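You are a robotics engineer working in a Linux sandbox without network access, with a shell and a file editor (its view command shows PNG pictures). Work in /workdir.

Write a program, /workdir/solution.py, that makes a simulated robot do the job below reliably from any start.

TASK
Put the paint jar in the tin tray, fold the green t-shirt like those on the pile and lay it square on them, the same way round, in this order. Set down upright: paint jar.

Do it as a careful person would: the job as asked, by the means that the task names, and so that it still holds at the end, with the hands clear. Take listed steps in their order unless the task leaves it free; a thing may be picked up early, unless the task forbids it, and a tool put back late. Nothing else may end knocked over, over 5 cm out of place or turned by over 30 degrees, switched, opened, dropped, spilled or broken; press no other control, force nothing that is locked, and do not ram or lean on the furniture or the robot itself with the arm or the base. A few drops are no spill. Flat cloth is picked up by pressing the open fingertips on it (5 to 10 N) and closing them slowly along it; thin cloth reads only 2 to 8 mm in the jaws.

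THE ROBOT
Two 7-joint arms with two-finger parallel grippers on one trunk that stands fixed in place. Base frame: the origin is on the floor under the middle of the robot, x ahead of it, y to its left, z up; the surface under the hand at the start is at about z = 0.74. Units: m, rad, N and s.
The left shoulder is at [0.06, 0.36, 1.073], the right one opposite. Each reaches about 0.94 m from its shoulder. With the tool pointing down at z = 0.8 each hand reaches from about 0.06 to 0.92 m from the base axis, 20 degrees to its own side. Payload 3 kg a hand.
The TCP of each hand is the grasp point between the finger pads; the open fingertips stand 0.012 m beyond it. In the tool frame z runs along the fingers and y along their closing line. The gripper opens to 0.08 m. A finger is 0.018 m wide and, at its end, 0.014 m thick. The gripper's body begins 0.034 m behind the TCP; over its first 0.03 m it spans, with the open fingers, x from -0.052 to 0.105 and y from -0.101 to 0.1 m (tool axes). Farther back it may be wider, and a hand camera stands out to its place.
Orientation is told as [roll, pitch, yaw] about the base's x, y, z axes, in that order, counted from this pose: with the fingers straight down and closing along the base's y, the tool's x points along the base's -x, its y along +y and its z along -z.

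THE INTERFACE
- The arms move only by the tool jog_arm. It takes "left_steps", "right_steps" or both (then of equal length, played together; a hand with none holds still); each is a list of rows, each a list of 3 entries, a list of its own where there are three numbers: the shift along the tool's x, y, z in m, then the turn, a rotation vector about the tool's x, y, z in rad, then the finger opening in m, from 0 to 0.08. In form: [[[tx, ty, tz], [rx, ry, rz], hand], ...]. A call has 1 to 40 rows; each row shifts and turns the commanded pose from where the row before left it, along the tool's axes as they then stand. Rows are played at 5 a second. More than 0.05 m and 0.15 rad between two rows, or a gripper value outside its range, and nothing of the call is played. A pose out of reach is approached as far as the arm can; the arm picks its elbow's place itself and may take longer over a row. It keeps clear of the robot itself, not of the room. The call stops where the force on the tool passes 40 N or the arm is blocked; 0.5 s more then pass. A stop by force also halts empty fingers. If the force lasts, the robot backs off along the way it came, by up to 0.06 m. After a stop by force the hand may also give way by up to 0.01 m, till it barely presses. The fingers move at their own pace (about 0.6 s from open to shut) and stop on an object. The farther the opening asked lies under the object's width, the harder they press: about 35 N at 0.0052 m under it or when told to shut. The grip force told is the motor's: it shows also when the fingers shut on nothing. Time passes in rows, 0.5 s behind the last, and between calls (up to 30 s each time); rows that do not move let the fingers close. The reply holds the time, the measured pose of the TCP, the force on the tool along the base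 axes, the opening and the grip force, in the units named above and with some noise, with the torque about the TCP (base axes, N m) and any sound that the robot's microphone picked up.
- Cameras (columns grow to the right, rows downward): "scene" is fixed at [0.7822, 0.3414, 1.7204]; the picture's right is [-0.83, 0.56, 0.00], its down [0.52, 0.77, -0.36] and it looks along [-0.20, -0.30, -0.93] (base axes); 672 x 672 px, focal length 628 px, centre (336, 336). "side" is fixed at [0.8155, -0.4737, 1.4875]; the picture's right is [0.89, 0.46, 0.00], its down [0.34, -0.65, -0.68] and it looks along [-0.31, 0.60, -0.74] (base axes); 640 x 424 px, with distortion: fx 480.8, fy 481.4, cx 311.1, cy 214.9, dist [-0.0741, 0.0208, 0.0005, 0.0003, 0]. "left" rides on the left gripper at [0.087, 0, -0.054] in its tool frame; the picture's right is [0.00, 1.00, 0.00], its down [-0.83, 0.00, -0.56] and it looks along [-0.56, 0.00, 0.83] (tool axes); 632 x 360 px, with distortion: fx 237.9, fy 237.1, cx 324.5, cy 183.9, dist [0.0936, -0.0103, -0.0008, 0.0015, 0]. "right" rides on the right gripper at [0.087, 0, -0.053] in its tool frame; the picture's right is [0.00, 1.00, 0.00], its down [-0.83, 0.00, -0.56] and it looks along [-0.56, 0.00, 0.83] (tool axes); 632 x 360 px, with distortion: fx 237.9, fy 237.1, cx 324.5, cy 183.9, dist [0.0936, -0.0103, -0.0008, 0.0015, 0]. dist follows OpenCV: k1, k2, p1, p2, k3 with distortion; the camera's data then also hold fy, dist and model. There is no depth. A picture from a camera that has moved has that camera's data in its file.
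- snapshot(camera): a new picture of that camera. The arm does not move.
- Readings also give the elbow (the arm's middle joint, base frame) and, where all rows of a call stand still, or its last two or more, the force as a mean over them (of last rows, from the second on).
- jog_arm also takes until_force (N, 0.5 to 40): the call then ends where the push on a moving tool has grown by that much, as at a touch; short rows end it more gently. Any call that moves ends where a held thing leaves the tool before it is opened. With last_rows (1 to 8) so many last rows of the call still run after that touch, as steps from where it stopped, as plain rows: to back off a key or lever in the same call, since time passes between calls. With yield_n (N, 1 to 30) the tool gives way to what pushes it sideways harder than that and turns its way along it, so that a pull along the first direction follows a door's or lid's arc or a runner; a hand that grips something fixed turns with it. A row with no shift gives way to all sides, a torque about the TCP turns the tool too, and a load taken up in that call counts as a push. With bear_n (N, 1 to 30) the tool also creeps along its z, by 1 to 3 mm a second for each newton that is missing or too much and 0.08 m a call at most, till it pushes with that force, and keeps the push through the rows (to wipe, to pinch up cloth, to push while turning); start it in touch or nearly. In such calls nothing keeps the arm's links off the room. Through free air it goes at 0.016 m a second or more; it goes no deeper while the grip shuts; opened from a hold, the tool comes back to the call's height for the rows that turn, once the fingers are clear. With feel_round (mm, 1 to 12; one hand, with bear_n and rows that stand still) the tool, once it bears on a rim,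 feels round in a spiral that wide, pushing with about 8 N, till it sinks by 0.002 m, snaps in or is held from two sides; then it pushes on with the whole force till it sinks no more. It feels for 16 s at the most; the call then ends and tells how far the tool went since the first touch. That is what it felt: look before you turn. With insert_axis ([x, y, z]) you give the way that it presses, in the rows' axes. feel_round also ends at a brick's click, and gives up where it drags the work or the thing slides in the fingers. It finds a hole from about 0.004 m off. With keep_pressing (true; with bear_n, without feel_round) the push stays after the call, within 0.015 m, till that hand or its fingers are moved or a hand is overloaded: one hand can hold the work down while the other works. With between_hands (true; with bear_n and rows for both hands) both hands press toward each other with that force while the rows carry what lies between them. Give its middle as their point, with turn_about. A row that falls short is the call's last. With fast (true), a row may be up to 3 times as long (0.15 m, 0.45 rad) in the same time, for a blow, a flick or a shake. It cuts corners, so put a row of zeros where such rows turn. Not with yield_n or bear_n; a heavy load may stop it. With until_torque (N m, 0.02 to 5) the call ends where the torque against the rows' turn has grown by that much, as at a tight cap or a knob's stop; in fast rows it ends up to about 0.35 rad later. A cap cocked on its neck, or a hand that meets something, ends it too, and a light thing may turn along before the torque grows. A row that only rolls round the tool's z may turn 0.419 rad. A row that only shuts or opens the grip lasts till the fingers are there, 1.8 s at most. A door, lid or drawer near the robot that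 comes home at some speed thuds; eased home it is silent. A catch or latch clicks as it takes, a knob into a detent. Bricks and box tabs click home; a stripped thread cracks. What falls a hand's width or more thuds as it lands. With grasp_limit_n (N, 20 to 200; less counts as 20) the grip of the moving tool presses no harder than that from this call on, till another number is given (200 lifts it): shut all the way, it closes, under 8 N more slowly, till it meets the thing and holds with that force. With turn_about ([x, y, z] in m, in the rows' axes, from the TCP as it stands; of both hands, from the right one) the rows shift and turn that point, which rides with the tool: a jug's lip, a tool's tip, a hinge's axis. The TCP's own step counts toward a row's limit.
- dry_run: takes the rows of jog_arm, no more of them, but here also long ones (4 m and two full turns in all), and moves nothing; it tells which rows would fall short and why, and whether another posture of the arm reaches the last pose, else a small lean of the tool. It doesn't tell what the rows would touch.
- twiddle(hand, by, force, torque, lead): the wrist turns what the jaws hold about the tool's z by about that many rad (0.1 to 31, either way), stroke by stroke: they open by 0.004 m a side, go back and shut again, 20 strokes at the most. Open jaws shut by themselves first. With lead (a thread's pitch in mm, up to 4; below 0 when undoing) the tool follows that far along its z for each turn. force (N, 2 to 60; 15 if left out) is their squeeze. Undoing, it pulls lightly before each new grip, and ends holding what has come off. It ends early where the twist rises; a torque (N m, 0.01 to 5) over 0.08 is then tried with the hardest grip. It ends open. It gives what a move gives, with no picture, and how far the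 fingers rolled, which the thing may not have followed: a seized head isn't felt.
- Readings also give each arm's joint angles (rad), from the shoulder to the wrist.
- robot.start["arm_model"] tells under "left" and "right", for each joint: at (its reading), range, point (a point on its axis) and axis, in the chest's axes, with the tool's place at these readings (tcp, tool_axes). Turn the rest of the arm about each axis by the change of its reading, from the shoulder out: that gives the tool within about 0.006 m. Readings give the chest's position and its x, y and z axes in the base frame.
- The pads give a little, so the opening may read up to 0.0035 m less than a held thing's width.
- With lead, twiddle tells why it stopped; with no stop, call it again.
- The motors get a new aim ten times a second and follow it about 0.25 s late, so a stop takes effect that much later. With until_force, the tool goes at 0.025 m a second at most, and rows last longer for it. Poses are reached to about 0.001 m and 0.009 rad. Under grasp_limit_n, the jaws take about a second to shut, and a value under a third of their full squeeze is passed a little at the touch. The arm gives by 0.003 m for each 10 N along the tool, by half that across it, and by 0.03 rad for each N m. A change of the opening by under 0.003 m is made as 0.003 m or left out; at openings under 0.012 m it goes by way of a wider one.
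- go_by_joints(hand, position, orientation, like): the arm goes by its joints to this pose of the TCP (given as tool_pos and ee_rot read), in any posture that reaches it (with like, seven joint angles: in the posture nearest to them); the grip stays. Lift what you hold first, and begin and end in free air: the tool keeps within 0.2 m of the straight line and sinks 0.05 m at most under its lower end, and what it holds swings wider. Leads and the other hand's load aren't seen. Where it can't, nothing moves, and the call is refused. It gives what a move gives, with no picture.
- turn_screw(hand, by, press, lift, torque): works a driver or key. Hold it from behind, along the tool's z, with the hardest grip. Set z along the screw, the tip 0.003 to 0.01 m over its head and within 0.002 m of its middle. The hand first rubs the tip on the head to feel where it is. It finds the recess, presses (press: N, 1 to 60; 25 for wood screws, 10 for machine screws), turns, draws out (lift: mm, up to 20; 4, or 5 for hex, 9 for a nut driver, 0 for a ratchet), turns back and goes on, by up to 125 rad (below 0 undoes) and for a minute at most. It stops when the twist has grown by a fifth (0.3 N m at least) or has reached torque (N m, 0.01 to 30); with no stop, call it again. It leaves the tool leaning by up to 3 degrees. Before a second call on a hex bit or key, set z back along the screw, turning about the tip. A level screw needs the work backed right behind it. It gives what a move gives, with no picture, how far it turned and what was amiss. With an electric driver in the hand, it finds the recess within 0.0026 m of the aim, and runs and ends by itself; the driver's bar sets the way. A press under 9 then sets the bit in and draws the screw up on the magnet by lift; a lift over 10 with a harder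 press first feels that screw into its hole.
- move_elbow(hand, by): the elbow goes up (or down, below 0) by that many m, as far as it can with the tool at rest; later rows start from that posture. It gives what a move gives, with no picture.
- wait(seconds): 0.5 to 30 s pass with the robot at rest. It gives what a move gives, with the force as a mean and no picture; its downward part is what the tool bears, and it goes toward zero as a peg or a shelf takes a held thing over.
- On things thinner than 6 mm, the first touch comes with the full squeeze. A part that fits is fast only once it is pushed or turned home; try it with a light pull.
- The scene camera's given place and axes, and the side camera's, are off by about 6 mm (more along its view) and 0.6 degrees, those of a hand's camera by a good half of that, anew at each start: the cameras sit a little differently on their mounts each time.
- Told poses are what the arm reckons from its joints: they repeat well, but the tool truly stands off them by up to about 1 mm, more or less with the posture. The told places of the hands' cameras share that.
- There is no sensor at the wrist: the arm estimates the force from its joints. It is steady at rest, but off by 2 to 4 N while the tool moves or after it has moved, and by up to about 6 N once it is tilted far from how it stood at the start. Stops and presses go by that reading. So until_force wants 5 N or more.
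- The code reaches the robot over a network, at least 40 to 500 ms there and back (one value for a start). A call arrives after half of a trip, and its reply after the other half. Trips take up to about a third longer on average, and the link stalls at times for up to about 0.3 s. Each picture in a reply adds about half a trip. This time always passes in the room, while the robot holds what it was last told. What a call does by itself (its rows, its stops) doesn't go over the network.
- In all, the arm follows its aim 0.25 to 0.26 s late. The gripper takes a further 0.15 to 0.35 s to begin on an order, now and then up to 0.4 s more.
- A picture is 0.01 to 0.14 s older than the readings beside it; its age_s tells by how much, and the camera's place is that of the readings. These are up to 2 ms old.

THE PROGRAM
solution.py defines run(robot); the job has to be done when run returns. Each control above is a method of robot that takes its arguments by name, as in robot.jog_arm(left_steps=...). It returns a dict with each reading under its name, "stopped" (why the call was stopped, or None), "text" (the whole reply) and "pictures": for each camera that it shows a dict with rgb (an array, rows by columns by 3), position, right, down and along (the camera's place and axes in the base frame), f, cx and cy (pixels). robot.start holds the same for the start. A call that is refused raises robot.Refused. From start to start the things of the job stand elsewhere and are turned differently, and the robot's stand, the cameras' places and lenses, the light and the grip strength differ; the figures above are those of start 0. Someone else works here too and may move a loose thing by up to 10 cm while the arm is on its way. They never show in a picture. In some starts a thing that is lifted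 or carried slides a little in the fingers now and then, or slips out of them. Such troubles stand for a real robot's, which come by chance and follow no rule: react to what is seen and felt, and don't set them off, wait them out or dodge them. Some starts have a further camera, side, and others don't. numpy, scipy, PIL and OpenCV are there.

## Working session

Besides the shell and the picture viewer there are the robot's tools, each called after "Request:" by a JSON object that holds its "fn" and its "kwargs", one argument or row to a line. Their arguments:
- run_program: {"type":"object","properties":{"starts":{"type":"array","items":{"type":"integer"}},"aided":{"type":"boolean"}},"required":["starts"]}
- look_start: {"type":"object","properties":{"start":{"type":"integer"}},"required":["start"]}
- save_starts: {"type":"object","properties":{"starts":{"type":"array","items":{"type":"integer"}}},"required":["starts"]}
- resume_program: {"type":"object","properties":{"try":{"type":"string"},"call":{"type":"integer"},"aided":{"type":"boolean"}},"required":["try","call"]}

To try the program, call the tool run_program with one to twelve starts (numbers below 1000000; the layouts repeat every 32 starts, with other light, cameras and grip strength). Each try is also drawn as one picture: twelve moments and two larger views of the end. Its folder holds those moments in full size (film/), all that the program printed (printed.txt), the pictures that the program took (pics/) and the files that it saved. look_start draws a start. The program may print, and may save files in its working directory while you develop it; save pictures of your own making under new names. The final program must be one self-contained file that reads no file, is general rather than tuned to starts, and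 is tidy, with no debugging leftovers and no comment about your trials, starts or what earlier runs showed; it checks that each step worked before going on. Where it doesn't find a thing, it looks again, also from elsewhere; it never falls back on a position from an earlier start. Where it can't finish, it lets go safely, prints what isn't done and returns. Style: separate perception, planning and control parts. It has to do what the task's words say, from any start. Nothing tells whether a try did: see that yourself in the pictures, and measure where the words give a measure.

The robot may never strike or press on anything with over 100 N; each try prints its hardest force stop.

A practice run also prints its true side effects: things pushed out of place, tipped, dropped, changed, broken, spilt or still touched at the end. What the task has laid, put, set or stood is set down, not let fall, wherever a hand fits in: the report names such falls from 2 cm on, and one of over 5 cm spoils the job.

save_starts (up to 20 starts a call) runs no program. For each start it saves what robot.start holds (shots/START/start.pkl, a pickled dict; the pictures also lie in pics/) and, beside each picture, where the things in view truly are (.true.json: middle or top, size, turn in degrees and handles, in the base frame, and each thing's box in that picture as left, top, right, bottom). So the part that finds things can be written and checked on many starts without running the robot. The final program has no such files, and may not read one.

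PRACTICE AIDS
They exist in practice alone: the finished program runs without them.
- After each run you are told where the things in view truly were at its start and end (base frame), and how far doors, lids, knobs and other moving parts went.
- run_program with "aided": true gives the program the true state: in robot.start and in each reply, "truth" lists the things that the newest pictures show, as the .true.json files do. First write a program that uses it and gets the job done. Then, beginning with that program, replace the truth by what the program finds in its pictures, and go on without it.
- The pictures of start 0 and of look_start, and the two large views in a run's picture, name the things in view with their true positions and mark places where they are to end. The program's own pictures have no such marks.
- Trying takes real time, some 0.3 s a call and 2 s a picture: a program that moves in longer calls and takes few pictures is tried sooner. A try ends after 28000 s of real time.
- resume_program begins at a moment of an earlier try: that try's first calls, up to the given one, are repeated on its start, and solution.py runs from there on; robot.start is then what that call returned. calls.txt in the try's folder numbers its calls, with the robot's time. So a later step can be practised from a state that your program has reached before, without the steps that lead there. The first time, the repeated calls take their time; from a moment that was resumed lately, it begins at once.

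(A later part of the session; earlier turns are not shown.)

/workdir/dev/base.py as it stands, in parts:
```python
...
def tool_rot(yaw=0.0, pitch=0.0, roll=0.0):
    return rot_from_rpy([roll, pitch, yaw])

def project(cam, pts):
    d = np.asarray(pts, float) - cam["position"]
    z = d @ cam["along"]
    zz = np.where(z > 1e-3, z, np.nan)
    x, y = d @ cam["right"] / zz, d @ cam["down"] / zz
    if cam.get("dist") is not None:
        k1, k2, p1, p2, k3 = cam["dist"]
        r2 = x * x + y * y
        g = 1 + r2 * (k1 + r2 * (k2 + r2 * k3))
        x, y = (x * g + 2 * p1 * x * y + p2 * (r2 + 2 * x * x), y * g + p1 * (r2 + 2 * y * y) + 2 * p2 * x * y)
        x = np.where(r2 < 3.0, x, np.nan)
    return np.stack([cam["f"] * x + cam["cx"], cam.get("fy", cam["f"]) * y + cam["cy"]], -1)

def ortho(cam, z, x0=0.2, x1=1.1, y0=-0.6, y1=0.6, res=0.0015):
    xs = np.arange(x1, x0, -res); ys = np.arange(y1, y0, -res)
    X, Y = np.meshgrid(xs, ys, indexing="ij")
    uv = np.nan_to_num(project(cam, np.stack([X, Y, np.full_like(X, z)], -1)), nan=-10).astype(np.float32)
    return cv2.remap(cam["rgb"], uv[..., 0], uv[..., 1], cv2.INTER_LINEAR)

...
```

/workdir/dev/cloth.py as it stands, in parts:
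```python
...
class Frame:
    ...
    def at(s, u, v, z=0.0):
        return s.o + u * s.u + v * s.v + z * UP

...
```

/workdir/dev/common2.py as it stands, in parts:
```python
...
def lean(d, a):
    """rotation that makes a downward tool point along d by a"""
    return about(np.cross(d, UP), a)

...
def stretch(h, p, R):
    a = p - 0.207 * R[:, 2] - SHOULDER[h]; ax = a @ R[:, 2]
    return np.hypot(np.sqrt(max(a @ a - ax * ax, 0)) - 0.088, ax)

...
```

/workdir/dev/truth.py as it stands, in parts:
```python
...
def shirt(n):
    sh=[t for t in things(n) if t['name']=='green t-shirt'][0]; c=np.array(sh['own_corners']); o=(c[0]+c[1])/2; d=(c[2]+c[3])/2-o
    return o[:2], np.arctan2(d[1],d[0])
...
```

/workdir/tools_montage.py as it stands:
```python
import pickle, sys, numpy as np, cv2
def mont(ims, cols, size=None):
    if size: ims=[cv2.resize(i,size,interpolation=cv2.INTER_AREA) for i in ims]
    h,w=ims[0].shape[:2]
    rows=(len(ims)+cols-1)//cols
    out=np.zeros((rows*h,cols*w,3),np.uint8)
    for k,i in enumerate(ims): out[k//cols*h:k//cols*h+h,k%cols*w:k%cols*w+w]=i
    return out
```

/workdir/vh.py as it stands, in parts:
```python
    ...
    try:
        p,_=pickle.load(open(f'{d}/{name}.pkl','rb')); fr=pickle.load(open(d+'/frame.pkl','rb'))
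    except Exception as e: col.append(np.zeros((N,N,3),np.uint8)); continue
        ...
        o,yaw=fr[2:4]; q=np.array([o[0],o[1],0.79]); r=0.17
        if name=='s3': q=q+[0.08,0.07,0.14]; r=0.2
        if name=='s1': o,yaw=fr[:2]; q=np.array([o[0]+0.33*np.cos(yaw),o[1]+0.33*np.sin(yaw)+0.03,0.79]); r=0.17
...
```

Request:
{"fn": "run_program", "kwargs": {
  "starts": [3,6,8,9,10,12,14,19,20,21,22,30],
  "aided": true
}}

```text
start 3: the program ran to its end; ended at 94 s after 42 calls; force stops 0; side effects: none; picture: runs/019_start3/film.png
truly, at the start (base frame, m): paint jar middle [0.785, 0.201, 0.764], turned 78.0 degrees; tin tray top [0.752, 0.381, 0.744], turned -112.0 degrees; green t-shirt middle [0.645, -0.192, 0.742], its own corners (two of the hem, then the upper outer ends) [[0.434, -0.384, 0.742], [0.396, -0.054, 0.742], [0.73, 0.071, 0.743], [0.788, -0.43, 0.743]], the middle of its top edge [0.846, -0.169, 0.742], 100% lying open; folded green t-shirt middle [0.518, 0.344, 0.771], turned -99.0 degrees; folded green t-shirt middle [0.514, 0.331, 0.75], turned -102.0 degrees; tin tray middle [0.752, 0.381, 0.75], turned -112.0 degrees
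truly, at the end (base frame, m): paint jar middle [0.751, 0.381, 0.768], turned 78.0 degrees; tin tray top [0.752, 0.381, 0.744], turned -112.0 degrees; green t-shirt middle [0.516, 0.353, 0.803], its own corners (two of the hem, then the upper outer ends) [[0.576, 0.305, 0.805], [0.426, 0.391, 0.793], [0.568, 0.357, 0.822], [0.531, 0.358, 0.813]], the middle of its top edge [0.655, 0.36, 0.781], 22% lying open; folded green t-shirt middle [0.518, 0.344, 0.771], turned -99.0 degrees; folded green t-shirt middle [0.514, 0.331, 0.75], turned -102.0 degrees; tin tray middle [0.752, 0.381, 0.75], turned -112.0 degrees
{} strip 0.257 0.271 packet w 0.289 0.304 len 0.242
leans {'left': np.float64(0.2), 'right': np.float64(0.65)} every row is in reach
([0.0032, 0.0021], [0.0032, 0.0021])

start 6: the program ran to its end; ended at 90 s after 42 calls; force stops 0; side effects: none; picture: runs/019_start6/film.png
truly, at the start (base frame, m): paint jar middle [0.791, 0.128, 0.764], turned 72.0 degrees; tin tray top [0.811, 0.346, 0.744], turned -66.0 degrees; green t-shirt middle [0.639, -0.169, 0.742], its own corners (two of the hem, then the upper outer ends) [[0.447, -0.38, 0.742], [0.378, -0.054, 0.742], [0.699, 0.102, 0.743], [0.803, -0.392, 0.743]], the middle of its top edge [0.837, -0.127, 0.742], 100% lying open; folded green t-shirt middle [0.528, 0.242, 0.771], turned -99.0 degrees; folded green t-shirt middle [0.524, 0.229, 0.75], turned -102.0 degrees; tin tray middle [0.811, 0.346, 0.75], turned -66.0 degrees
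truly, at the end (base frame, m): paint jar middle [0.809, 0.346, 0.768], turned 72.0 degrees; tin tray top [0.811, 0.346, 0.744], turned -66.0 degrees; green t-shirt middle [0.518, 0.234, 0.796], its own corners (two of the hem, then the upper outer ends) [[0.638, 0.253, 0.783], [0.592, 0.132, 0.788], [0.564, 0.274, 0.804], [0.528, 0.284, 0.793]], the middle of its top edge [0.623, 0.219, 0.787], 25% lying open; folded green t-shirt middle [0.528, 0.242, 0.771], turned -99.0 degrees; folded green t-shirt middle [0.524, 0.229, 0.75], turned -102.0 degrees; tin tray middle [0.811, 0.346, 0.75], turned -66.0 degrees
{} strip 0.200 0.188 packet w 0.197 0.197 len 0.222
leans {'left': np.float64(0.2), 'right': np.float64(0.6)} every row is in reach
([0.0084, 0.0043], [0.0081, 0.0043])

start 8: the program ran to its end; ended at 97 s after 44 calls; force stops 0; side effects: none; picture: runs/019_start8/film.png
truly, at the start (base frame, m): paint jar middle [0.715, 0.158, 0.764], turned -130.0 degrees; tin tray top [0.783, 0.349, 0.744], turned -92.0 degrees; green t-shirt middle [0.632, -0.173, 0.742], its own corners (two of the hem, then the upper outer ends) [[0.435, -0.379, 0.742], [0.374, -0.052, 0.742], [0.698, 0.096, 0.743], [0.791, -0.4, 0.743]], the middle of its top edge [0.831, -0.136, 0.742], 100% lying open; folded green t-shirt middle [0.523, 0.34, 0.771], turned -72.0 degrees; folded green t-shirt middle [0.525, 0.335, 0.75], turned -75.0 degrees; tin tray middle [0.783, 0.349, 0.75], turned -92.0 degrees
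truly, at the end (base frame, m): paint jar middle [0.783, 0.35, 0.768], turned -127.0 degrees; tin tray top [0.783, 0.349, 0.744], turned -92.0 degrees; green t-shirt middle [0.514, 0.325, 0.797], its own corners (two of the hem, then the upper outer ends) [[0.6, 0.371, 0.783], [0.626, 0.267, 0.786], [0.532, 0.379, 0.815], [0.567, 0.376, 0.795]], the middle of its top edge [0.61, 0.377, 0.785], 27% lying open; folded green t-shirt middle [0.523, 0.34, 0.771], turned -72.0 degrees; folded green t-shirt middle [0.525, 0.335, 0.75], turned -75.0 degrees; tin tray middle [0.783, 0.349, 0.75], turned -92.0 degrees
SHORT right 26.2 [ 0.7564 -0.1146  0.7614] [ 0.75831236 -0.11635838  0.766     ] [0.401, 1.035, -0.051, 1.265, -0.133, 0.869, 0.279]
{} strip 0.208 0.196 packet w 0.204 0.209 len 0.230
leans {'left': np.float64(0.5), 'right': np.float64(0.6)} every row is in reach
([0.0063, 0.0063], [0.0059, 0.0056])

start 9: the program ran to its end; ended at 96 s after 42 calls; force stops 0; side effects: none; picture: runs/019_start9/film.png
truly, at the start (base frame, m): paint jar middle [0.743, 0.203, 0.764], turned -86.0 degrees; tin tray top [0.742, 0.406, 0.744], turned -95.0 degrees; green t-shirt middle [0.558, -0.112, 0.742], its own corners (two of the hem, then the upper outer ends) [[0.351, -0.308, 0.742], [0.307, 0.022, 0.742], [0.639, 0.153, 0.743], [0.705, -0.347, 0.743]], the middle of its top edge [0.759, -0.085, 0.742], 100% lying open; folded green t-shirt middle [0.484, 0.356, 0.771], turned -79.0 degrees; folded green t-shirt middle [0.486, 0.354, 0.75], turned -82.0 degrees; tin tray middle [0.742, 0.406, 0.75], turned -95.0 degrees
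truly, at the end (base frame, m): paint jar middle [0.742, 0.406, 0.768], turned -86.0 degrees; tin tray top [0.742, 0.406, 0.744], turned -95.0 degrees; green t-shirt middle [0.477, 0.343, 0.798], its own corners (two of the hem, then the upper outer ends) [[0.585, 0.404, 0.783], [0.589, 0.283, 0.788], [0.502, 0.389, 0.807], [0.488, 0.392, 0.799]], the middle of its top edge [0.575, 0.382, 0.792], 25% lying open; folded green t-shirt middle [0.484, 0.356, 0.771], turned -79.0 degrees; folded green t-shirt middle [0.486, 0.354, 0.75], turned -82.0 degrees; tin tray middle [0.742, 0.406, 0.75], turned -95.0 degrees
SHORT right 35.6 [ 0.6949 -0.1299  0.7673] [ 0.69607228 -0.12656261  0.771     ] [0.195, 0.822, 0.145, 1.686, 0.073, 0.62, 0.106]
{} strip 0.195 0.192 packet w 0.194 0.201 len 0.220
leans {'left': np.float64(0.2), 'right': np.float64(0.6)} every row is in reach
SHORT right 81.6 [0.3764 0.4308 0.9818] [0.37317593 0.43027922 0.987     ] [0.963, 0.848, 0.293, 1.307, -0.452, 0.36, 1.381]
([0.0082, 0.0055], [0.0078, 0.0051])

start 10: the program ran to its end; ended at 90 s after 42 calls; force stops 0; side effects: none; picture: runs/019_start10/film.png
truly, at the start (base frame, m): paint jar middle [0.675, 0.203, 0.764], turned -158.0 degrees; tin tray top [0.774, 0.399, 0.744], turned -118.0 degrees; green t-shirt middle [0.597, -0.113, 0.742], its own corners (two of the hem, then the upper outer ends) [[0.418, -0.335, 0.742], [0.329, -0.014, 0.742], [0.641, 0.16, 0.743], [0.775, -0.326, 0.743]], the middle of its top edge [0.792, -0.06, 0.742], 100% lying open; folded green t-shirt middle [0.481, 0.356, 0.771], turned -107.0 degrees; folded green t-shirt middle [0.477, 0.349, 0.75], turned -110.0 degrees; tin tray middle [0.774, 0.399, 0.75], turned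 -118.0 degrees
truly, at the end (base frame, m): paint jar middle [0.773, 0.399, 0.768], turned -158.0 degrees; tin tray top [0.774, 0.399, 0.744], turned -118.0 degrees; green t-shirt middle [0.461, 0.353, 0.797], its own corners (two of the hem, then the upper outer ends) [[0.588, 0.369, 0.783], [0.527, 0.237, 0.788], [0.497, 0.379, 0.808], [0.533, 0.359, 0.785]], the middle of its top edge [0.561, 0.329, 0.789], 27% lying open; folded green t-shirt middle [0.481, 0.356, 0.771], turned -107.0 degrees; folded green t-shirt middle [0.477, 0.349, 0.75], turned -110.0 degrees; tin tray middle [0.774, 0.399, 0.75], turned -118.0 degrees
{} strip 0.185 0.194 packet w 0.189 0.192 len 0.217
leans {'left': np.float64(0.2), 'right': np.float64(0.8)} every row is in reach
([0.009, 0.0088], [0.0084, 0.0076])

start 12: the program ran to its end; ended at 94 s after 42 calls; force stops 0; side effects: none; picture: runs/019_start12/film.png
truly, at the start (base frame, m): paint jar middle [0.801, 0.166, 0.764], turned 95.0 degrees; tin tray top [0.859, 0.311, 0.744], turned -101.0 degrees; green t-shirt middle [0.641, -0.193, 0.742], its own corners (two of the hem, then the upper outer ends) [[0.419, -0.371, 0.742], [0.401, -0.039, 0.742], [0.742, 0.065, 0.744], [0.769, -0.439, 0.743]], the middle of its top edge [0.844, -0.182, 0.742], 100% lying open; folded green t-shirt middle [0.572, 0.329, 0.771], turned -89.0 degrees; folded green t-shirt middle [0.571, 0.32, 0.75], turned -91.0 degrees
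truly, at the end (base frame, m): paint jar middle [0.86, 0.311, 0.768], turned 95.0 degrees; tin tray top [0.859, 0.311, 0.744], turned -101.0 degrees; green t-shirt middle [0.569, 0.331, 0.799], its own corners (two of the hem, then the upper outer ends) [[0.678, 0.312, 0.783], [0.634, 0.285, 0.783], [0.562, 0.356, 0.828], [0.62, 0.367, 0.797]], the middle of its top edge [0.684, 0.354, 0.795], 25% lying open; folded green t-shirt middle [0.572, 0.329, 0.771], turned -89.0 degrees; folded green t-shirt middle [0.571, 0.32, 0.75], turned -91.0 degrees; tin tray middle [0.859, 0.311, 0.75], turned -101.0 degrees
SHORT right 27.9 [0.7476 0.0463 0.8071] [0.74685719 0.05637996 0.757     ] [0.548, 1.386, 0.0, 0.482, -0.063, 1.307, 0.511]
{} strip 0.258 0.272 packet w 0.306 0.277 len 0.228
leans {'left': np.float64(0.2), 'right': np.float64(0.6)} every row is in reach
([0.0078, 0.0056], [0.0044, 0.0044])

start 14: the program ran to its end; ended at 91 s after 42 calls; force stops 0; side effects: none; picture: runs/019_start14/film.png
truly, at the start (base frame, m): paint jar middle [0.68, 0.15, 0.764], turned -93.0 degrees; tin tray top [0.707, 0.37, 0.744], turned -91.0 degrees; green t-shirt middle [0.554, -0.136, 0.742], its own corners (two of the hem, then the upper outer ends) [[0.327, -0.308, 0.742], [0.318, 0.025, 0.742], [0.662, 0.119, 0.743], [0.676, -0.385, 0.743]], the middle of its top edge [0.757, -0.131, 0.742], 100% lying open; folded green t-shirt middle [0.483, 0.363, 0.771], turned -93.0 degrees; folded green t-shirt middle [0.481, 0.351, 0.75], turned -96.0 degrees; tin tray middle [0.707, 0.37, 0.75], turned -91.0 degrees
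truly, at the end (base frame, m): paint jar middle [0.707, 0.37, 0.768], turned -93.0 degrees; tin tray top [0.707, 0.37, 0.744], turned -91.0 degrees; green t-shirt middle [0.474, 0.353, 0.799], its own corners (two of the hem, then the upper outer ends) [[0.587, 0.412, 0.783], [0.539, 0.259, 0.804], [0.514, 0.386, 0.808], [0.535, 0.411, 0.794]], the middle of its top edge [0.581, 0.349, 0.785], 26% lying open; folded green t-shirt middle [0.483, 0.363, 0.771], turned -93.0 degrees; folded green t-shirt middle [0.481, 0.351, 0.75], turned -96.0 degrees; tin tray middle [0.707, 0.37, 0.75], turned -91.0 degrees
{} strip 0.180 0.193 packet w 0.185 0.192 len 0.225
leans {'left': np.float64(0.45), 'right': np.float64(0.6)} every row is in reach
([0.0077, 0.0045], [0.007, 0.0042])

start 19: the program ran to its end; ended at 85 s after 42 calls; force stops 0; side effects: none; picture: runs/019_start19/film.png
truly, at the start (base frame, m): paint jar middle [0.795, 0.205, 0.764], turned -115.0 degrees; tin tray top [0.767, 0.369, 0.744], turned -86.0 degrees; green t-shirt middle [0.633, -0.155, 0.742], its own corners (two of the hem, then the upper outer ends) [[0.475, -0.393, 0.742], [0.357, -0.081, 0.742], [0.651, 0.122, 0.743], [0.829, -0.351, 0.743]], the middle of its top edge [0.822, -0.083, 0.742], 100% lying open; folded green t-shirt middle [0.486, 0.224, 0.771], turned -84.0 degrees; folded green t-shirt middle [0.488, 0.219, 0.75], turned -87.0 degrees; tin tray middle [0.767, 0.369, 0.75], turned -86.0 degrees
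truly, at the end (base frame, m): paint jar middle [0.767, 0.37, 0.768], turned -115.0 degrees; tin tray top [0.767, 0.369, 0.744], turned -86.0 degrees; green t-shirt middle [0.469, 0.212, 0.796], its own corners (two of the hem, then the upper outer ends) [[0.578, 0.284, 0.783], [0.564, 0.118, 0.782], [0.496, 0.253, 0.809], [0.525, 0.268, 0.793]], the middle of its top edge [0.569, 0.249, 0.792], 27% lying open; folded green t-shirt middle [0.486, 0.224, 0.771], turned -85.0 degrees; folded green t-shirt middle [0.488, 0.219, 0.75], turned -87.0 degrees; tin tray middle [0.767, 0.369, 0.75], turned -86.0 degrees
SHORT right 30.4 [ 0.7686 -0.1403  0.7657] [ 0.76984157 -0.13796267  0.771     ] [0.18, 1.04, 0.133, 1.253, 0.042, 0.873, -0.138]
{} strip 0.190 0.191 packet w 0.189 0.189 len 0.218
leans {'left': np.float64(0.2), 'right': np.float64(0.6)} every row is in reach
([0.0079, 0.0069], [0.0076, 0.0066])

start 20: the program ran to its end; ended at 98 s after 42 calls; force stops 0; side effects: none; picture: runs/019_start20/film.png
truly, at the start (base frame, m): paint jar middle [0.787, 0.154, 0.764], turned 171.0 degrees; tin tray top [0.82, 0.343, 0.744], turned -57.0 degrees; green t-shirt middle [0.605, -0.183, 0.742], its own corners (two of the hem, then the upper outer ends) [[0.379, -0.357, 0.742], [0.368, -0.025, 0.742], [0.711, 0.073, 0.743], [0.729, -0.431, 0.743]], the middle of its top edge [0.808, -0.176, 0.742], 100% lying open; folded green t-shirt middle [0.516, 0.228, 0.771], turned -81.0 degrees; folded green t-shirt middle [0.518, 0.226, 0.75], turned -83.0 degrees; tin tray middle [0.82, 0.343, 0.75], turned -57.0 degrees
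truly, at the end (base frame, m): paint jar middle [0.82, 0.341, 0.768], turned 172.0 degrees; tin tray top [0.82, 0.343, 0.744], turned -57.0 degrees; green t-shirt middle [0.507, 0.203, 0.794], its own corners (two of the hem, then the upper outer ends) [[0.586, 0.279, 0.786], [0.598, 0.134, 0.765], [0.533, 0.241, 0.801], [0.566, 0.244, 0.791]], the middle of its top edge [0.614, 0.218, 0.783], 28% lying open; folded green t-shirt middle [0.516, 0.228, 0.771], turned -81.0 degrees; folded green t-shirt middle [0.518, 0.226, 0.75], turned -83.0 degrees; tin tray middle [0.82, 0.343, 0.75], turned -57.0 degrees
{} strip 0.188 0.195 packet w 0.191 0.193 len 0.226
leans {'left': np.float64(0.2), 'right': np.float64(0.6)} every row is in reach
([0.0078, 0.0067], [0.0076, 0.0064])

start 21: the program ran to its end; ended at 89 s after 42 calls; force stops 0; side effects: none; picture: runs/019_start21/film.png
truly, at the start (base frame, m): paint jar middle [0.758, 0.176, 0.764], turned 106.0 degrees; tin tray top [0.853, 0.301, 0.744], turned -98.0 degrees; green t-shirt middle [0.608, -0.168, 0.742], its own corners (two of the hem, then the upper outer ends) [[0.387, -0.348, 0.742], [0.367, -0.016, 0.742], [0.706, 0.091, 0.743], [0.739, -0.412, 0.743]], the middle of its top edge [0.811, -0.155, 0.742], 100% lying open; folded green t-shirt middle [0.512, 0.299, 0.771], turned -81.0 degrees; folded green t-shirt middle [0.514, 0.297, 0.75], turned -83.0 degrees
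truly, at the end (base frame, m): paint jar middle [0.853, 0.3, 0.768], turned 106.0 degrees; tin tray top [0.853, 0.301, 0.744], turned -98.0 degrees; green t-shirt middle [0.493, 0.294, 0.797], its own corners (two of the hem, then the upper outer ends) [[0.599, 0.361, 0.783], [0.597, 0.209, 0.783], [0.515, 0.352, 0.806], [0.55, 0.327, 0.795]], the middle of its top edge [0.592, 0.334, 0.792], 27% lying open; folded green t-shirt middle [0.512, 0.3, 0.771], turned -81.0 degrees; folded green t-shirt middle [0.514, 0.297, 0.75], turned -83.0 degrees
{} strip 0.183 0.193 packet w 0.190 0.196 len 0.219
leans {'left': np.float64(0.2), 'right': np.float64(0.6)} every row is in reach
([0.0054, 0.004], [0.0054, 0.004])

start 22: the program ran to its end; ended at 97 s after 42 calls; force stops 0; side effects: none; picture: runs/019_start22/film.png
truly, at the start (base frame, m): paint jar middle [0.78, 0.175, 0.764], turned -163.0 degrees; tin tray top [0.663, 0.377, 0.744], turned -60.0 degrees; green t-shirt middle [0.55, -0.16, 0.742], its own corners (two of the hem, then the upper outer ends) [[0.294, -0.286, 0.742], [0.349, 0.043, 0.742], [0.705, 0.07, 0.743], [0.621, -0.428, 0.743]], the middle of its top edge [0.75, -0.194, 0.742], 100% lying open; folded green t-shirt middle [0.418, 0.286, 0.771], turned -95.0 degrees; folded green t-shirt middle [0.416, 0.273, 0.75], turned -97.0 degrees; tin tray middle [0.663, 0.377, 0.75], turned -60.0 degrees
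truly, at the end (base frame, m): paint jar middle [0.662, 0.378, 0.768], turned -163.0 degrees; tin tray top [0.663, 0.377, 0.744], turned -60.0 degrees; green t-shirt middle [0.409, 0.262, 0.793], its own corners (two of the hem, then the upper outer ends) [[0.508, 0.319, 0.789], [0.476, 0.168, 0.755], [0.451, 0.289, 0.787], [0.455, 0.297, 0.798]], the middle of its top edge [0.521, 0.261, 0.783], 28% lying open; folded green t-shirt middle [0.418, 0.286, 0.771], turned -95.0 degrees; folded green t-shirt middle [0.416, 0.273, 0.75], turned -97.0 degrees; tin tray middle [0.663, 0.377, 0.75], turned -60.0 degrees
SHORT left 61.2 [ 0.6808 -0.1146  0.7796] [ 0.70689476 -0.12062551  0.8402    ] [0.503, 1.494, 0.274, 0.386, 0.094, 1.386, -1.192]
SHORT right 61.2 [ 0.6643 -0.251   0.7812] [ 0.68419476 -0.25422551  0.8415    ] [0.374, 0.745, -0.3, 1.778, 0.721, 0.934, -1.752]
{} strip 0.190 0.195 packet w 0.191 0.195 len 0.228
leans {'left': np.float64(0.2), 'right': np.float64(0.6)} every row is in reach
STOP 80.2 stopped in row 3 (left hand): the arm was blocked (forearm on the other arm); the commande [[0.6783, -0.123, 0.782], [0.5167, -0.0962, 0.7847]]
([0.0086, 0.0074], [0.0082, 0.007])

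start 30: the program ran to its end; ended at 92 s after 42 calls; force stops 0; side effects: none; picture: runs/019_start30/film.png
truly, at the start (base frame, m): paint jar middle [0.715, 0.168, 0.764], turned -178.0 degrees; tin tray top [0.843, 0.34, 0.744], turned -130.0 degrees; green t-shirt middle [0.599, -0.161, 0.742], its own corners (two of the hem, then the upper outer ends) [[0.381, -0.344, 0.742], [0.355, -0.012, 0.742], [0.694, 0.1, 0.743], [0.733, -0.403, 0.743]], the middle of its top edge [0.801, -0.145, 0.742], 100% lying open; folded green t-shirt middle [0.529, 0.238, 0.771], turned -77.0 degrees; folded green t-shirt middle [0.531, 0.236, 0.75], turned -79.0 degrees; tin tray middle [0.843, 0.34, 0.75], turned -130.0 degrees
truly, at the end (base frame, m): paint jar middle [0.843, 0.34, 0.768], turned -178.0 degrees; tin tray top [0.843, 0.34, 0.744], turned -130.0 degrees; green t-shirt middle [0.523, 0.212, 0.792], its own corners (two of the hem, then the upper outer ends) [[0.61, 0.306, 0.783], [0.628, 0.147, 0.761], [0.545, 0.263, 0.794], [0.566, 0.188, 0.783]], the middle of its top edge [0.631, 0.237, 0.784], 28% lying open; folded green t-shirt middle [0.529, 0.238, 0.771], turned -77.0 degrees; folded green t-shirt middle [0.531, 0.236, 0.75], turned -79.0 degrees; tin tray middle [0.843, 0.34, 0.75], turned -130.0 degrees
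{} strip 0.189 0.191 packet w 0.191 0.188 len 0.221
leans {'left': np.float64(0.2), 'right': np.float64(0.6)} every row is in reach
([0.0084, 0.0079], [0.0081, 0.0077])
```

```bash
cd /workdir && sed -i "s/if name=='s3': q=q+\[0.08,0.07,0.14\]; r=0.2/if name=='s3': q=q+[0.0,0.07,0.12]; r=0.2/" vh.py && python3 vh.py 019 packet,s3,pile
```

```text
(no output)
```

View /workdir/tmp/a.png

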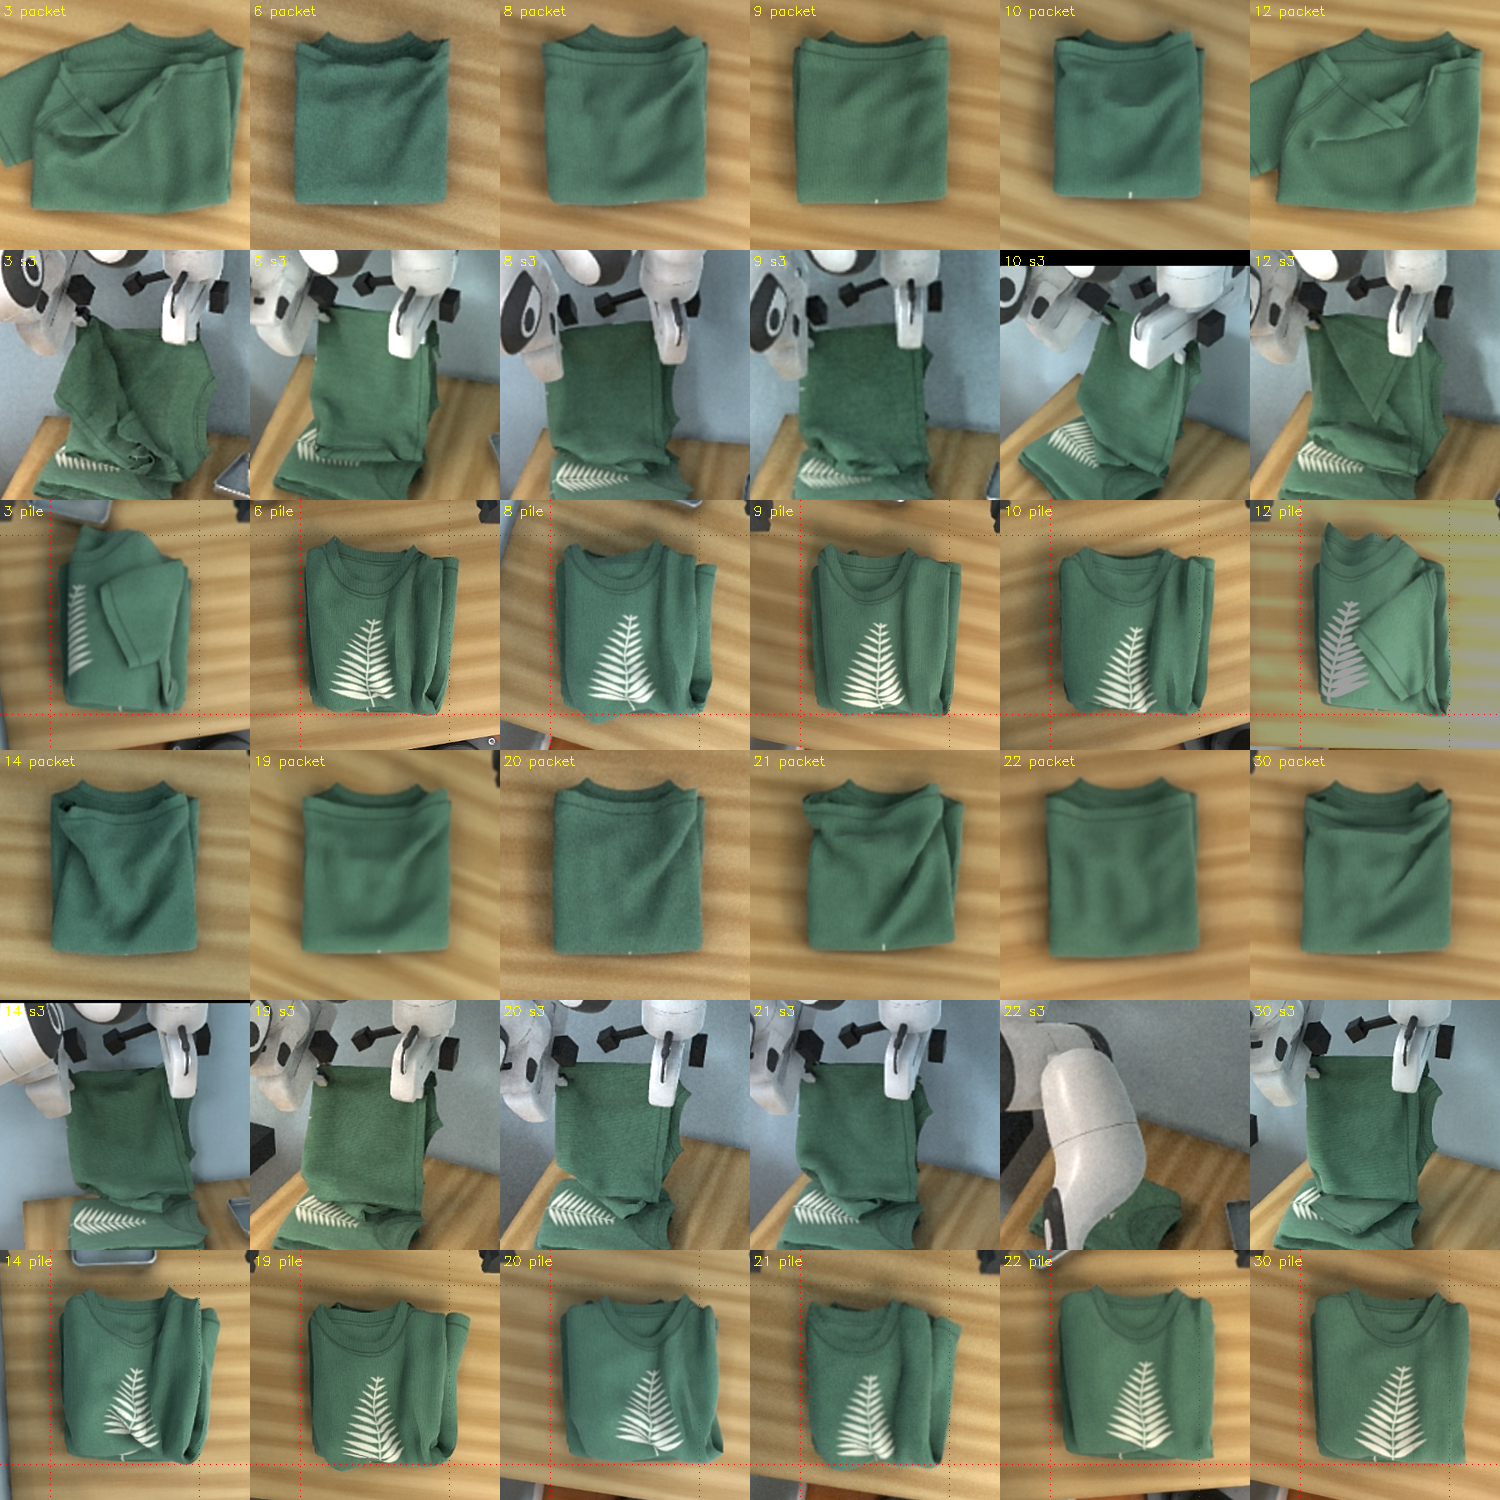

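```bash
cd /workdir && cat > vz.py <<'EOF'
import sys, cv2, pickle, numpy as np, glob
sys.path.insert(0,'dev')
from base import project
from tools_montage import mont
# vz.py run name u,v,z,r starts [frame 0|1] : crops round a point of the pile frame
run,name=sys.argv[1:3]; u,v,z,r=map(float,sys.argv[3].split(',')); ims=[]; fi=int(sys.argv[5]) if len(sys.argv)>5 else 1
for s in sys.argv[4].split(','):
  for nm in name.split(','):
    d=f'runs/{run}_start{s}'
    p,_=pickle.load(open(f'{d}/{nm}.pkl','rb')); fr=pickle.load(open(d+'/frame.pkl','rb')); o,yaw=fr[2*fi:2*fi+2]
    q=np.array([o[0]+u*np.cos(yaw)-v*np.sin(yaw),o[1]+u*np.sin(yaw)+v*np.cos(yaw),z])
    c=project(p,q); k=200/(r*p['f']/((q-p['position'])@p['along']))
    im=cv2.warpAffine(p['rgb'][...,::-1],np.array([[k,0,200-k*c[0]],[0,k,150-k*c[1]]]),(400,300),flags=cv2.INTER_CUBIC)
    im=np.clip(im*(135/max(30,np.median(im[...,1])))**0.8,0,255).astype(np.uint8)
    cv2.putText(im,s+' '+nm,(3,15),0,0.5,(0,255,255),1); ims.append(im)
cv2.imwrite('tmp/a.png',mont(ims,4))
EOF
python3 vz.py 019 s5 0,-0.06,0.81,0.14 6,8,9,14,19,20,21,30
```

```text
(no output)
```

View /workdir/tmp/a.png

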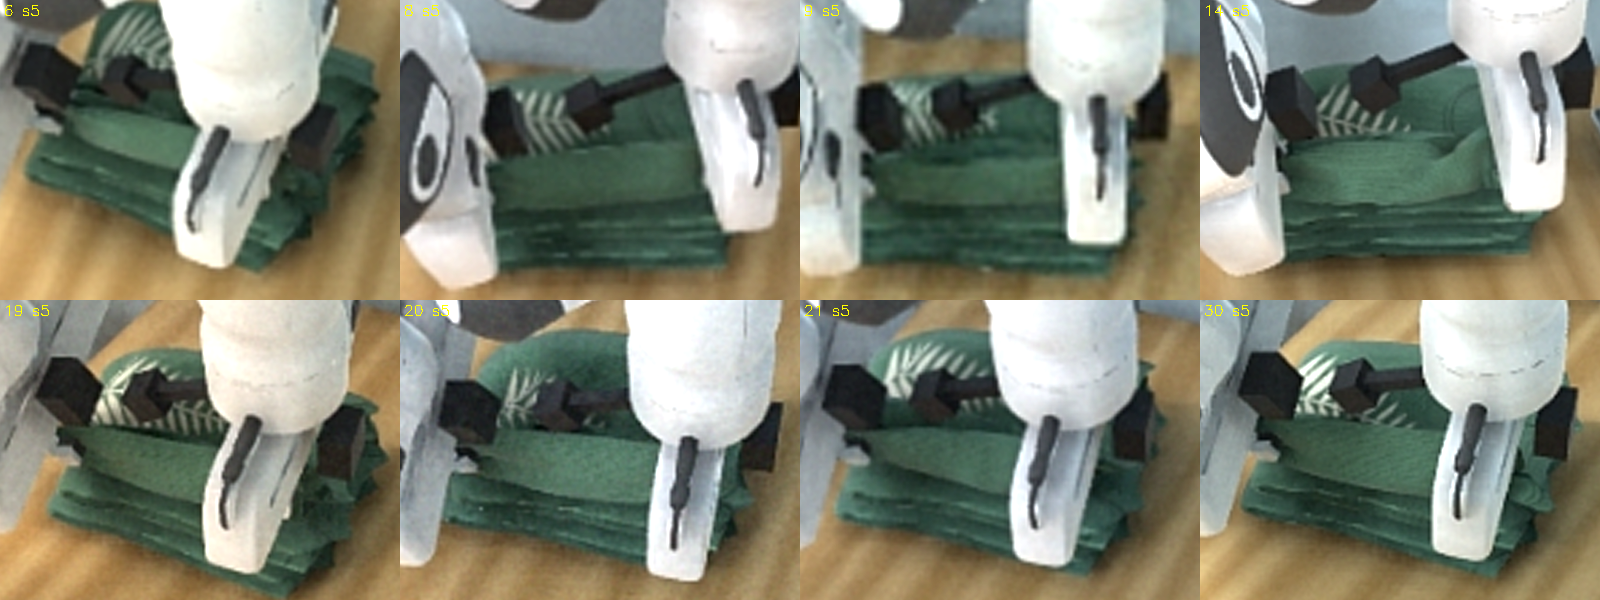

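```bash
cd /workdir && cat > dev/front_probe.py <<'EOF'
import sys; sys.path.insert(0,'dev')
import pickle, numpy as np, cv2, truth as T
from base import *
exec(open('dev/cloth.py').read()); exec(open('dev/common2.py').read())
res=0.003; out={}; ims=[]
from tools_montage import mont
for n in range(32):
    s=pickle.load(open(f'shots/{n}/start.pkl','rb')); o,yaw=T.shirt(n); F=Frame(o,yaw); r=[]
    for k in ('scene','side','left','right'):
        if k not in s['pictures']: continue
        im=ortho(s['pictures'][k],0.74,0.1,o[0]+0.05,-0.35,0.45,res).astype(float)+3
        R,G,B=im[...,0],im[...,1],im[...,2]
        wood=((R-B)/(R+B)>0.13)&((R-G)/(R-B+1e-3)<0.55)&(R>G)
        xs=np.arange(o[0]+0.05,0.1,-res)
        f=wood.sum(1).astype(float); d=f[:-4]-f[4:]; i=np.argmax(d)
        r.append((round(float(xs[i+2]),3),int(d[i])))
    e=max(r,key=lambda t:t[1])[0]; out[n]=e
    near=min(F.at(0,0.1665)[0],F.at(0,-0.1665)[0])
    D=max(0,near-e-0.01)/np.cos(yaw)
    def need(D):
        p=F.at(0.35-D,0.243,0.752)
        for a in np.arange(0,0.9,0.02):
            if stretch('right',p,lean(F.u,a)@lean(-F.v,0.06)@tool_rot(yaw))<0.708: break
        return round(a,2)
    print(n,r,'hem-edge %.3f'%(near-e),'pitch at D=0, D, D+0.03:',need(0),need(D),need(D+0.03))
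open('dev/laydata.py','a').write('FRONTS = %r\n'%out)
EOF
python3 dev/front_probe.py
```

```text
0 [(0.331, 186), (0.337, 164), (0.491, 74), (0.5, 0)] hem-edge 0.124 pitch at D=0, D, D+0.03: 0.78 0.0 0.0
1 [(0.332, 245), (0.353, 187), (0.443, 0), (0.443, 0)] hem-edge 0.040 pitch at D=0, D, D+0.03: 0.0 0.0 0.0
2 [(0.354, 157), (0.345, 173), (0.351, 161), (0.456, 0)] hem-edge 0.066 pitch at D=0, D, D+0.03: 0.28 0.0 0.0
3 [(0.342, 228), (0.342, 265), (0.459, 0), (0.459, 0)] hem-edge 0.054 pitch at D=0, D, D+0.03: 0.1 0.0 0.0
4 [(0.343, 184), (0.343, 241), (0.346, 164), (0.427, 0)] hem-edge 0.024 pitch at D=0, D, D+0.03: 0.4 0.3 0.12
5 [(0.396, 263), (0.396, 267), (0.39, 160), (0.495, 59)] hem-edge 0.074 pitch at D=0, D, D+0.03: 0.88 0.88 0.56
6 [(0.345, 155), (0.324, 186), (0.372, 157), (0.456, 0)] hem-edge 0.054 pitch at D=0, D, D+0.03: 0.04 0.0 0.0
7 [(0.35, 146), (0.344, 121), (0.401, 111), (0.446, 108)] hem-edge 0.108 pitch at D=0, D, D+0.03: 0.88 0.06 0.0
8 [(0.352, 211), (0.355, 231), (0.37, 153), (0.448, 0)] hem-edge 0.019 pitch at D=0, D, D+0.03: 0.02 0.0 0.0
9 [(0.295, 147), (0.295, 246), (0.373, 0), (0.373, 0)] hem-edge 0.012 pitch at D=0, D, D+0.03: 0.0 0.0 0.0
10 [(0.288, 169), (0.297, 116), (0.417, 0), (0.417, 0)] hem-edge 0.042 pitch at D=0, D, D+0.03: 0.0 0.0 0.0
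11 [(0.403, 233), (0.397, 113), (0.484, 69), (0.508, 24)] hem-edge 0.057 pitch at D=0, D, D+0.03: 0.88 0.46 0.26
12 [(0.394, 248), (0.379, 167), (0.388, 115), (0.454, 0)] hem-edge 0.007 pitch at D=0, D, D+0.03: 0.14 0.14 0.0
13 [(0.247, 243), (0.235, 257), (0.307, 0), (0.307, 0)] hem-edge 0.021 pitch at D=0, D, D+0.03: 0.0 0.0 0.0
14 [(0.303, 198), (0.3, 210), (0.366, 0), (0.366, 0)] hem-edge 0.018 pitch at D=0, D, D+0.03: 0.0 0.0 0.0
15 [(0.349, 207), (0.349, 100), (0.46, 0), (0.46, 0)] hem-edge 0.045 pitch at D=0, D, D+0.03: 0.72 0.38 0.18
16 [(0.3, 204), (0.294, 208), (0.375, 105), (0.453, 0)] hem-edge 0.112 pitch at D=0, D, D+0.03: 0.24 0.0 0.0
17 [(0.246, 180), (0.237, 146), (0.324, 0), (0.324, 0)] hem-edge 0.014 pitch at D=0, D, D+0.03: 0.0 0.0 0.0
18 [(0.362, 235), (0.332, 208), (0.404, 169), (0.458, 0)] hem-edge 0.049 pitch at D=0, D, D+0.03: 0.4 0.14 0.0
19 [(0.283, 158), (0.307, 138), (0.388, 71), (0.439, 47)] hem-edge 0.074 pitch at D=0, D, D+0.03: 0.0 0.0 0.0
20 [(0.339, 161), (0.351, 98), (0.408, 103), (0.417, 0)] hem-edge 0.029 pitch at D=0, D, D+0.03: 0.0 0.0 0.0
21 [(0.343, 126), (0.34, 266), (0.367, 151), (0.421, 0)] hem-edge 0.027 pitch at D=0, D, D+0.03: 0.04 0.0 0.0
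22 [(0.251, 206), (0.245, 209), (0.365, 0), (0.365, 0)] hem-edge 0.049 pitch at D=0, D, D+0.03: 0.0 0.0 0.0
23 [(0.334, 144), (0.349, 131), (0.475, 83), (0.451, 50)] hem-edge 0.109 pitch at D=0, D, D+0.03: 0.64 0.0 0.0
24 [(0.347, 168), (0.338, 127), (0.482, 79), (0.482, 0)] hem-edge 0.036 pitch at D=0, D, D+0.03: 0.06 0.0 0.0
25 [(0.245, 209), (0.239, 193), (0.323, 0), (0.323, 0)] hem-edge 0.028 pitch at D=0, D, D+0.03: 0.0 0.0 0.0
26 [(0.297, 147), (0.294, 131), (0.435, 0), (0.411, 31)] hem-edge 0.077 pitch at D=0, D, D+0.03: 0.32 0.0 0.0
27 [(0.391, 246), (0.397, 267), (0.481, 0), (0.388, 186)] hem-edge 0.040 pitch at D=0, D, D+0.03: 0.88 0.88 0.72
28 [(0.248, 144), (0.239, 155), (0.341, 0), (0.341, 0)] hem-edge 0.056 pitch at D=0, D, D+0.03: 0.0 0.0 0.0
29 [(0.399, 100), (0.39, 243), (0.441, 150), (0.456, 58)] hem-edge 0.045 pitch at D=0, D, D+0.03: 0.54 0.26 0.1
30 [(0.331, 165), (0.34, 192), (0.4, 136), (0.412, 0)] hem-edge 0.015 pitch at D=0, D, D+0.03: 0.02 0.0 0.0
31 [(0.214, 180), (0.244, 231), (0.364, 0), (0.364, 0)] hem-edge 0.056 pitch at D=0, D, D+0.03: 0.0 0.0 0.0
```

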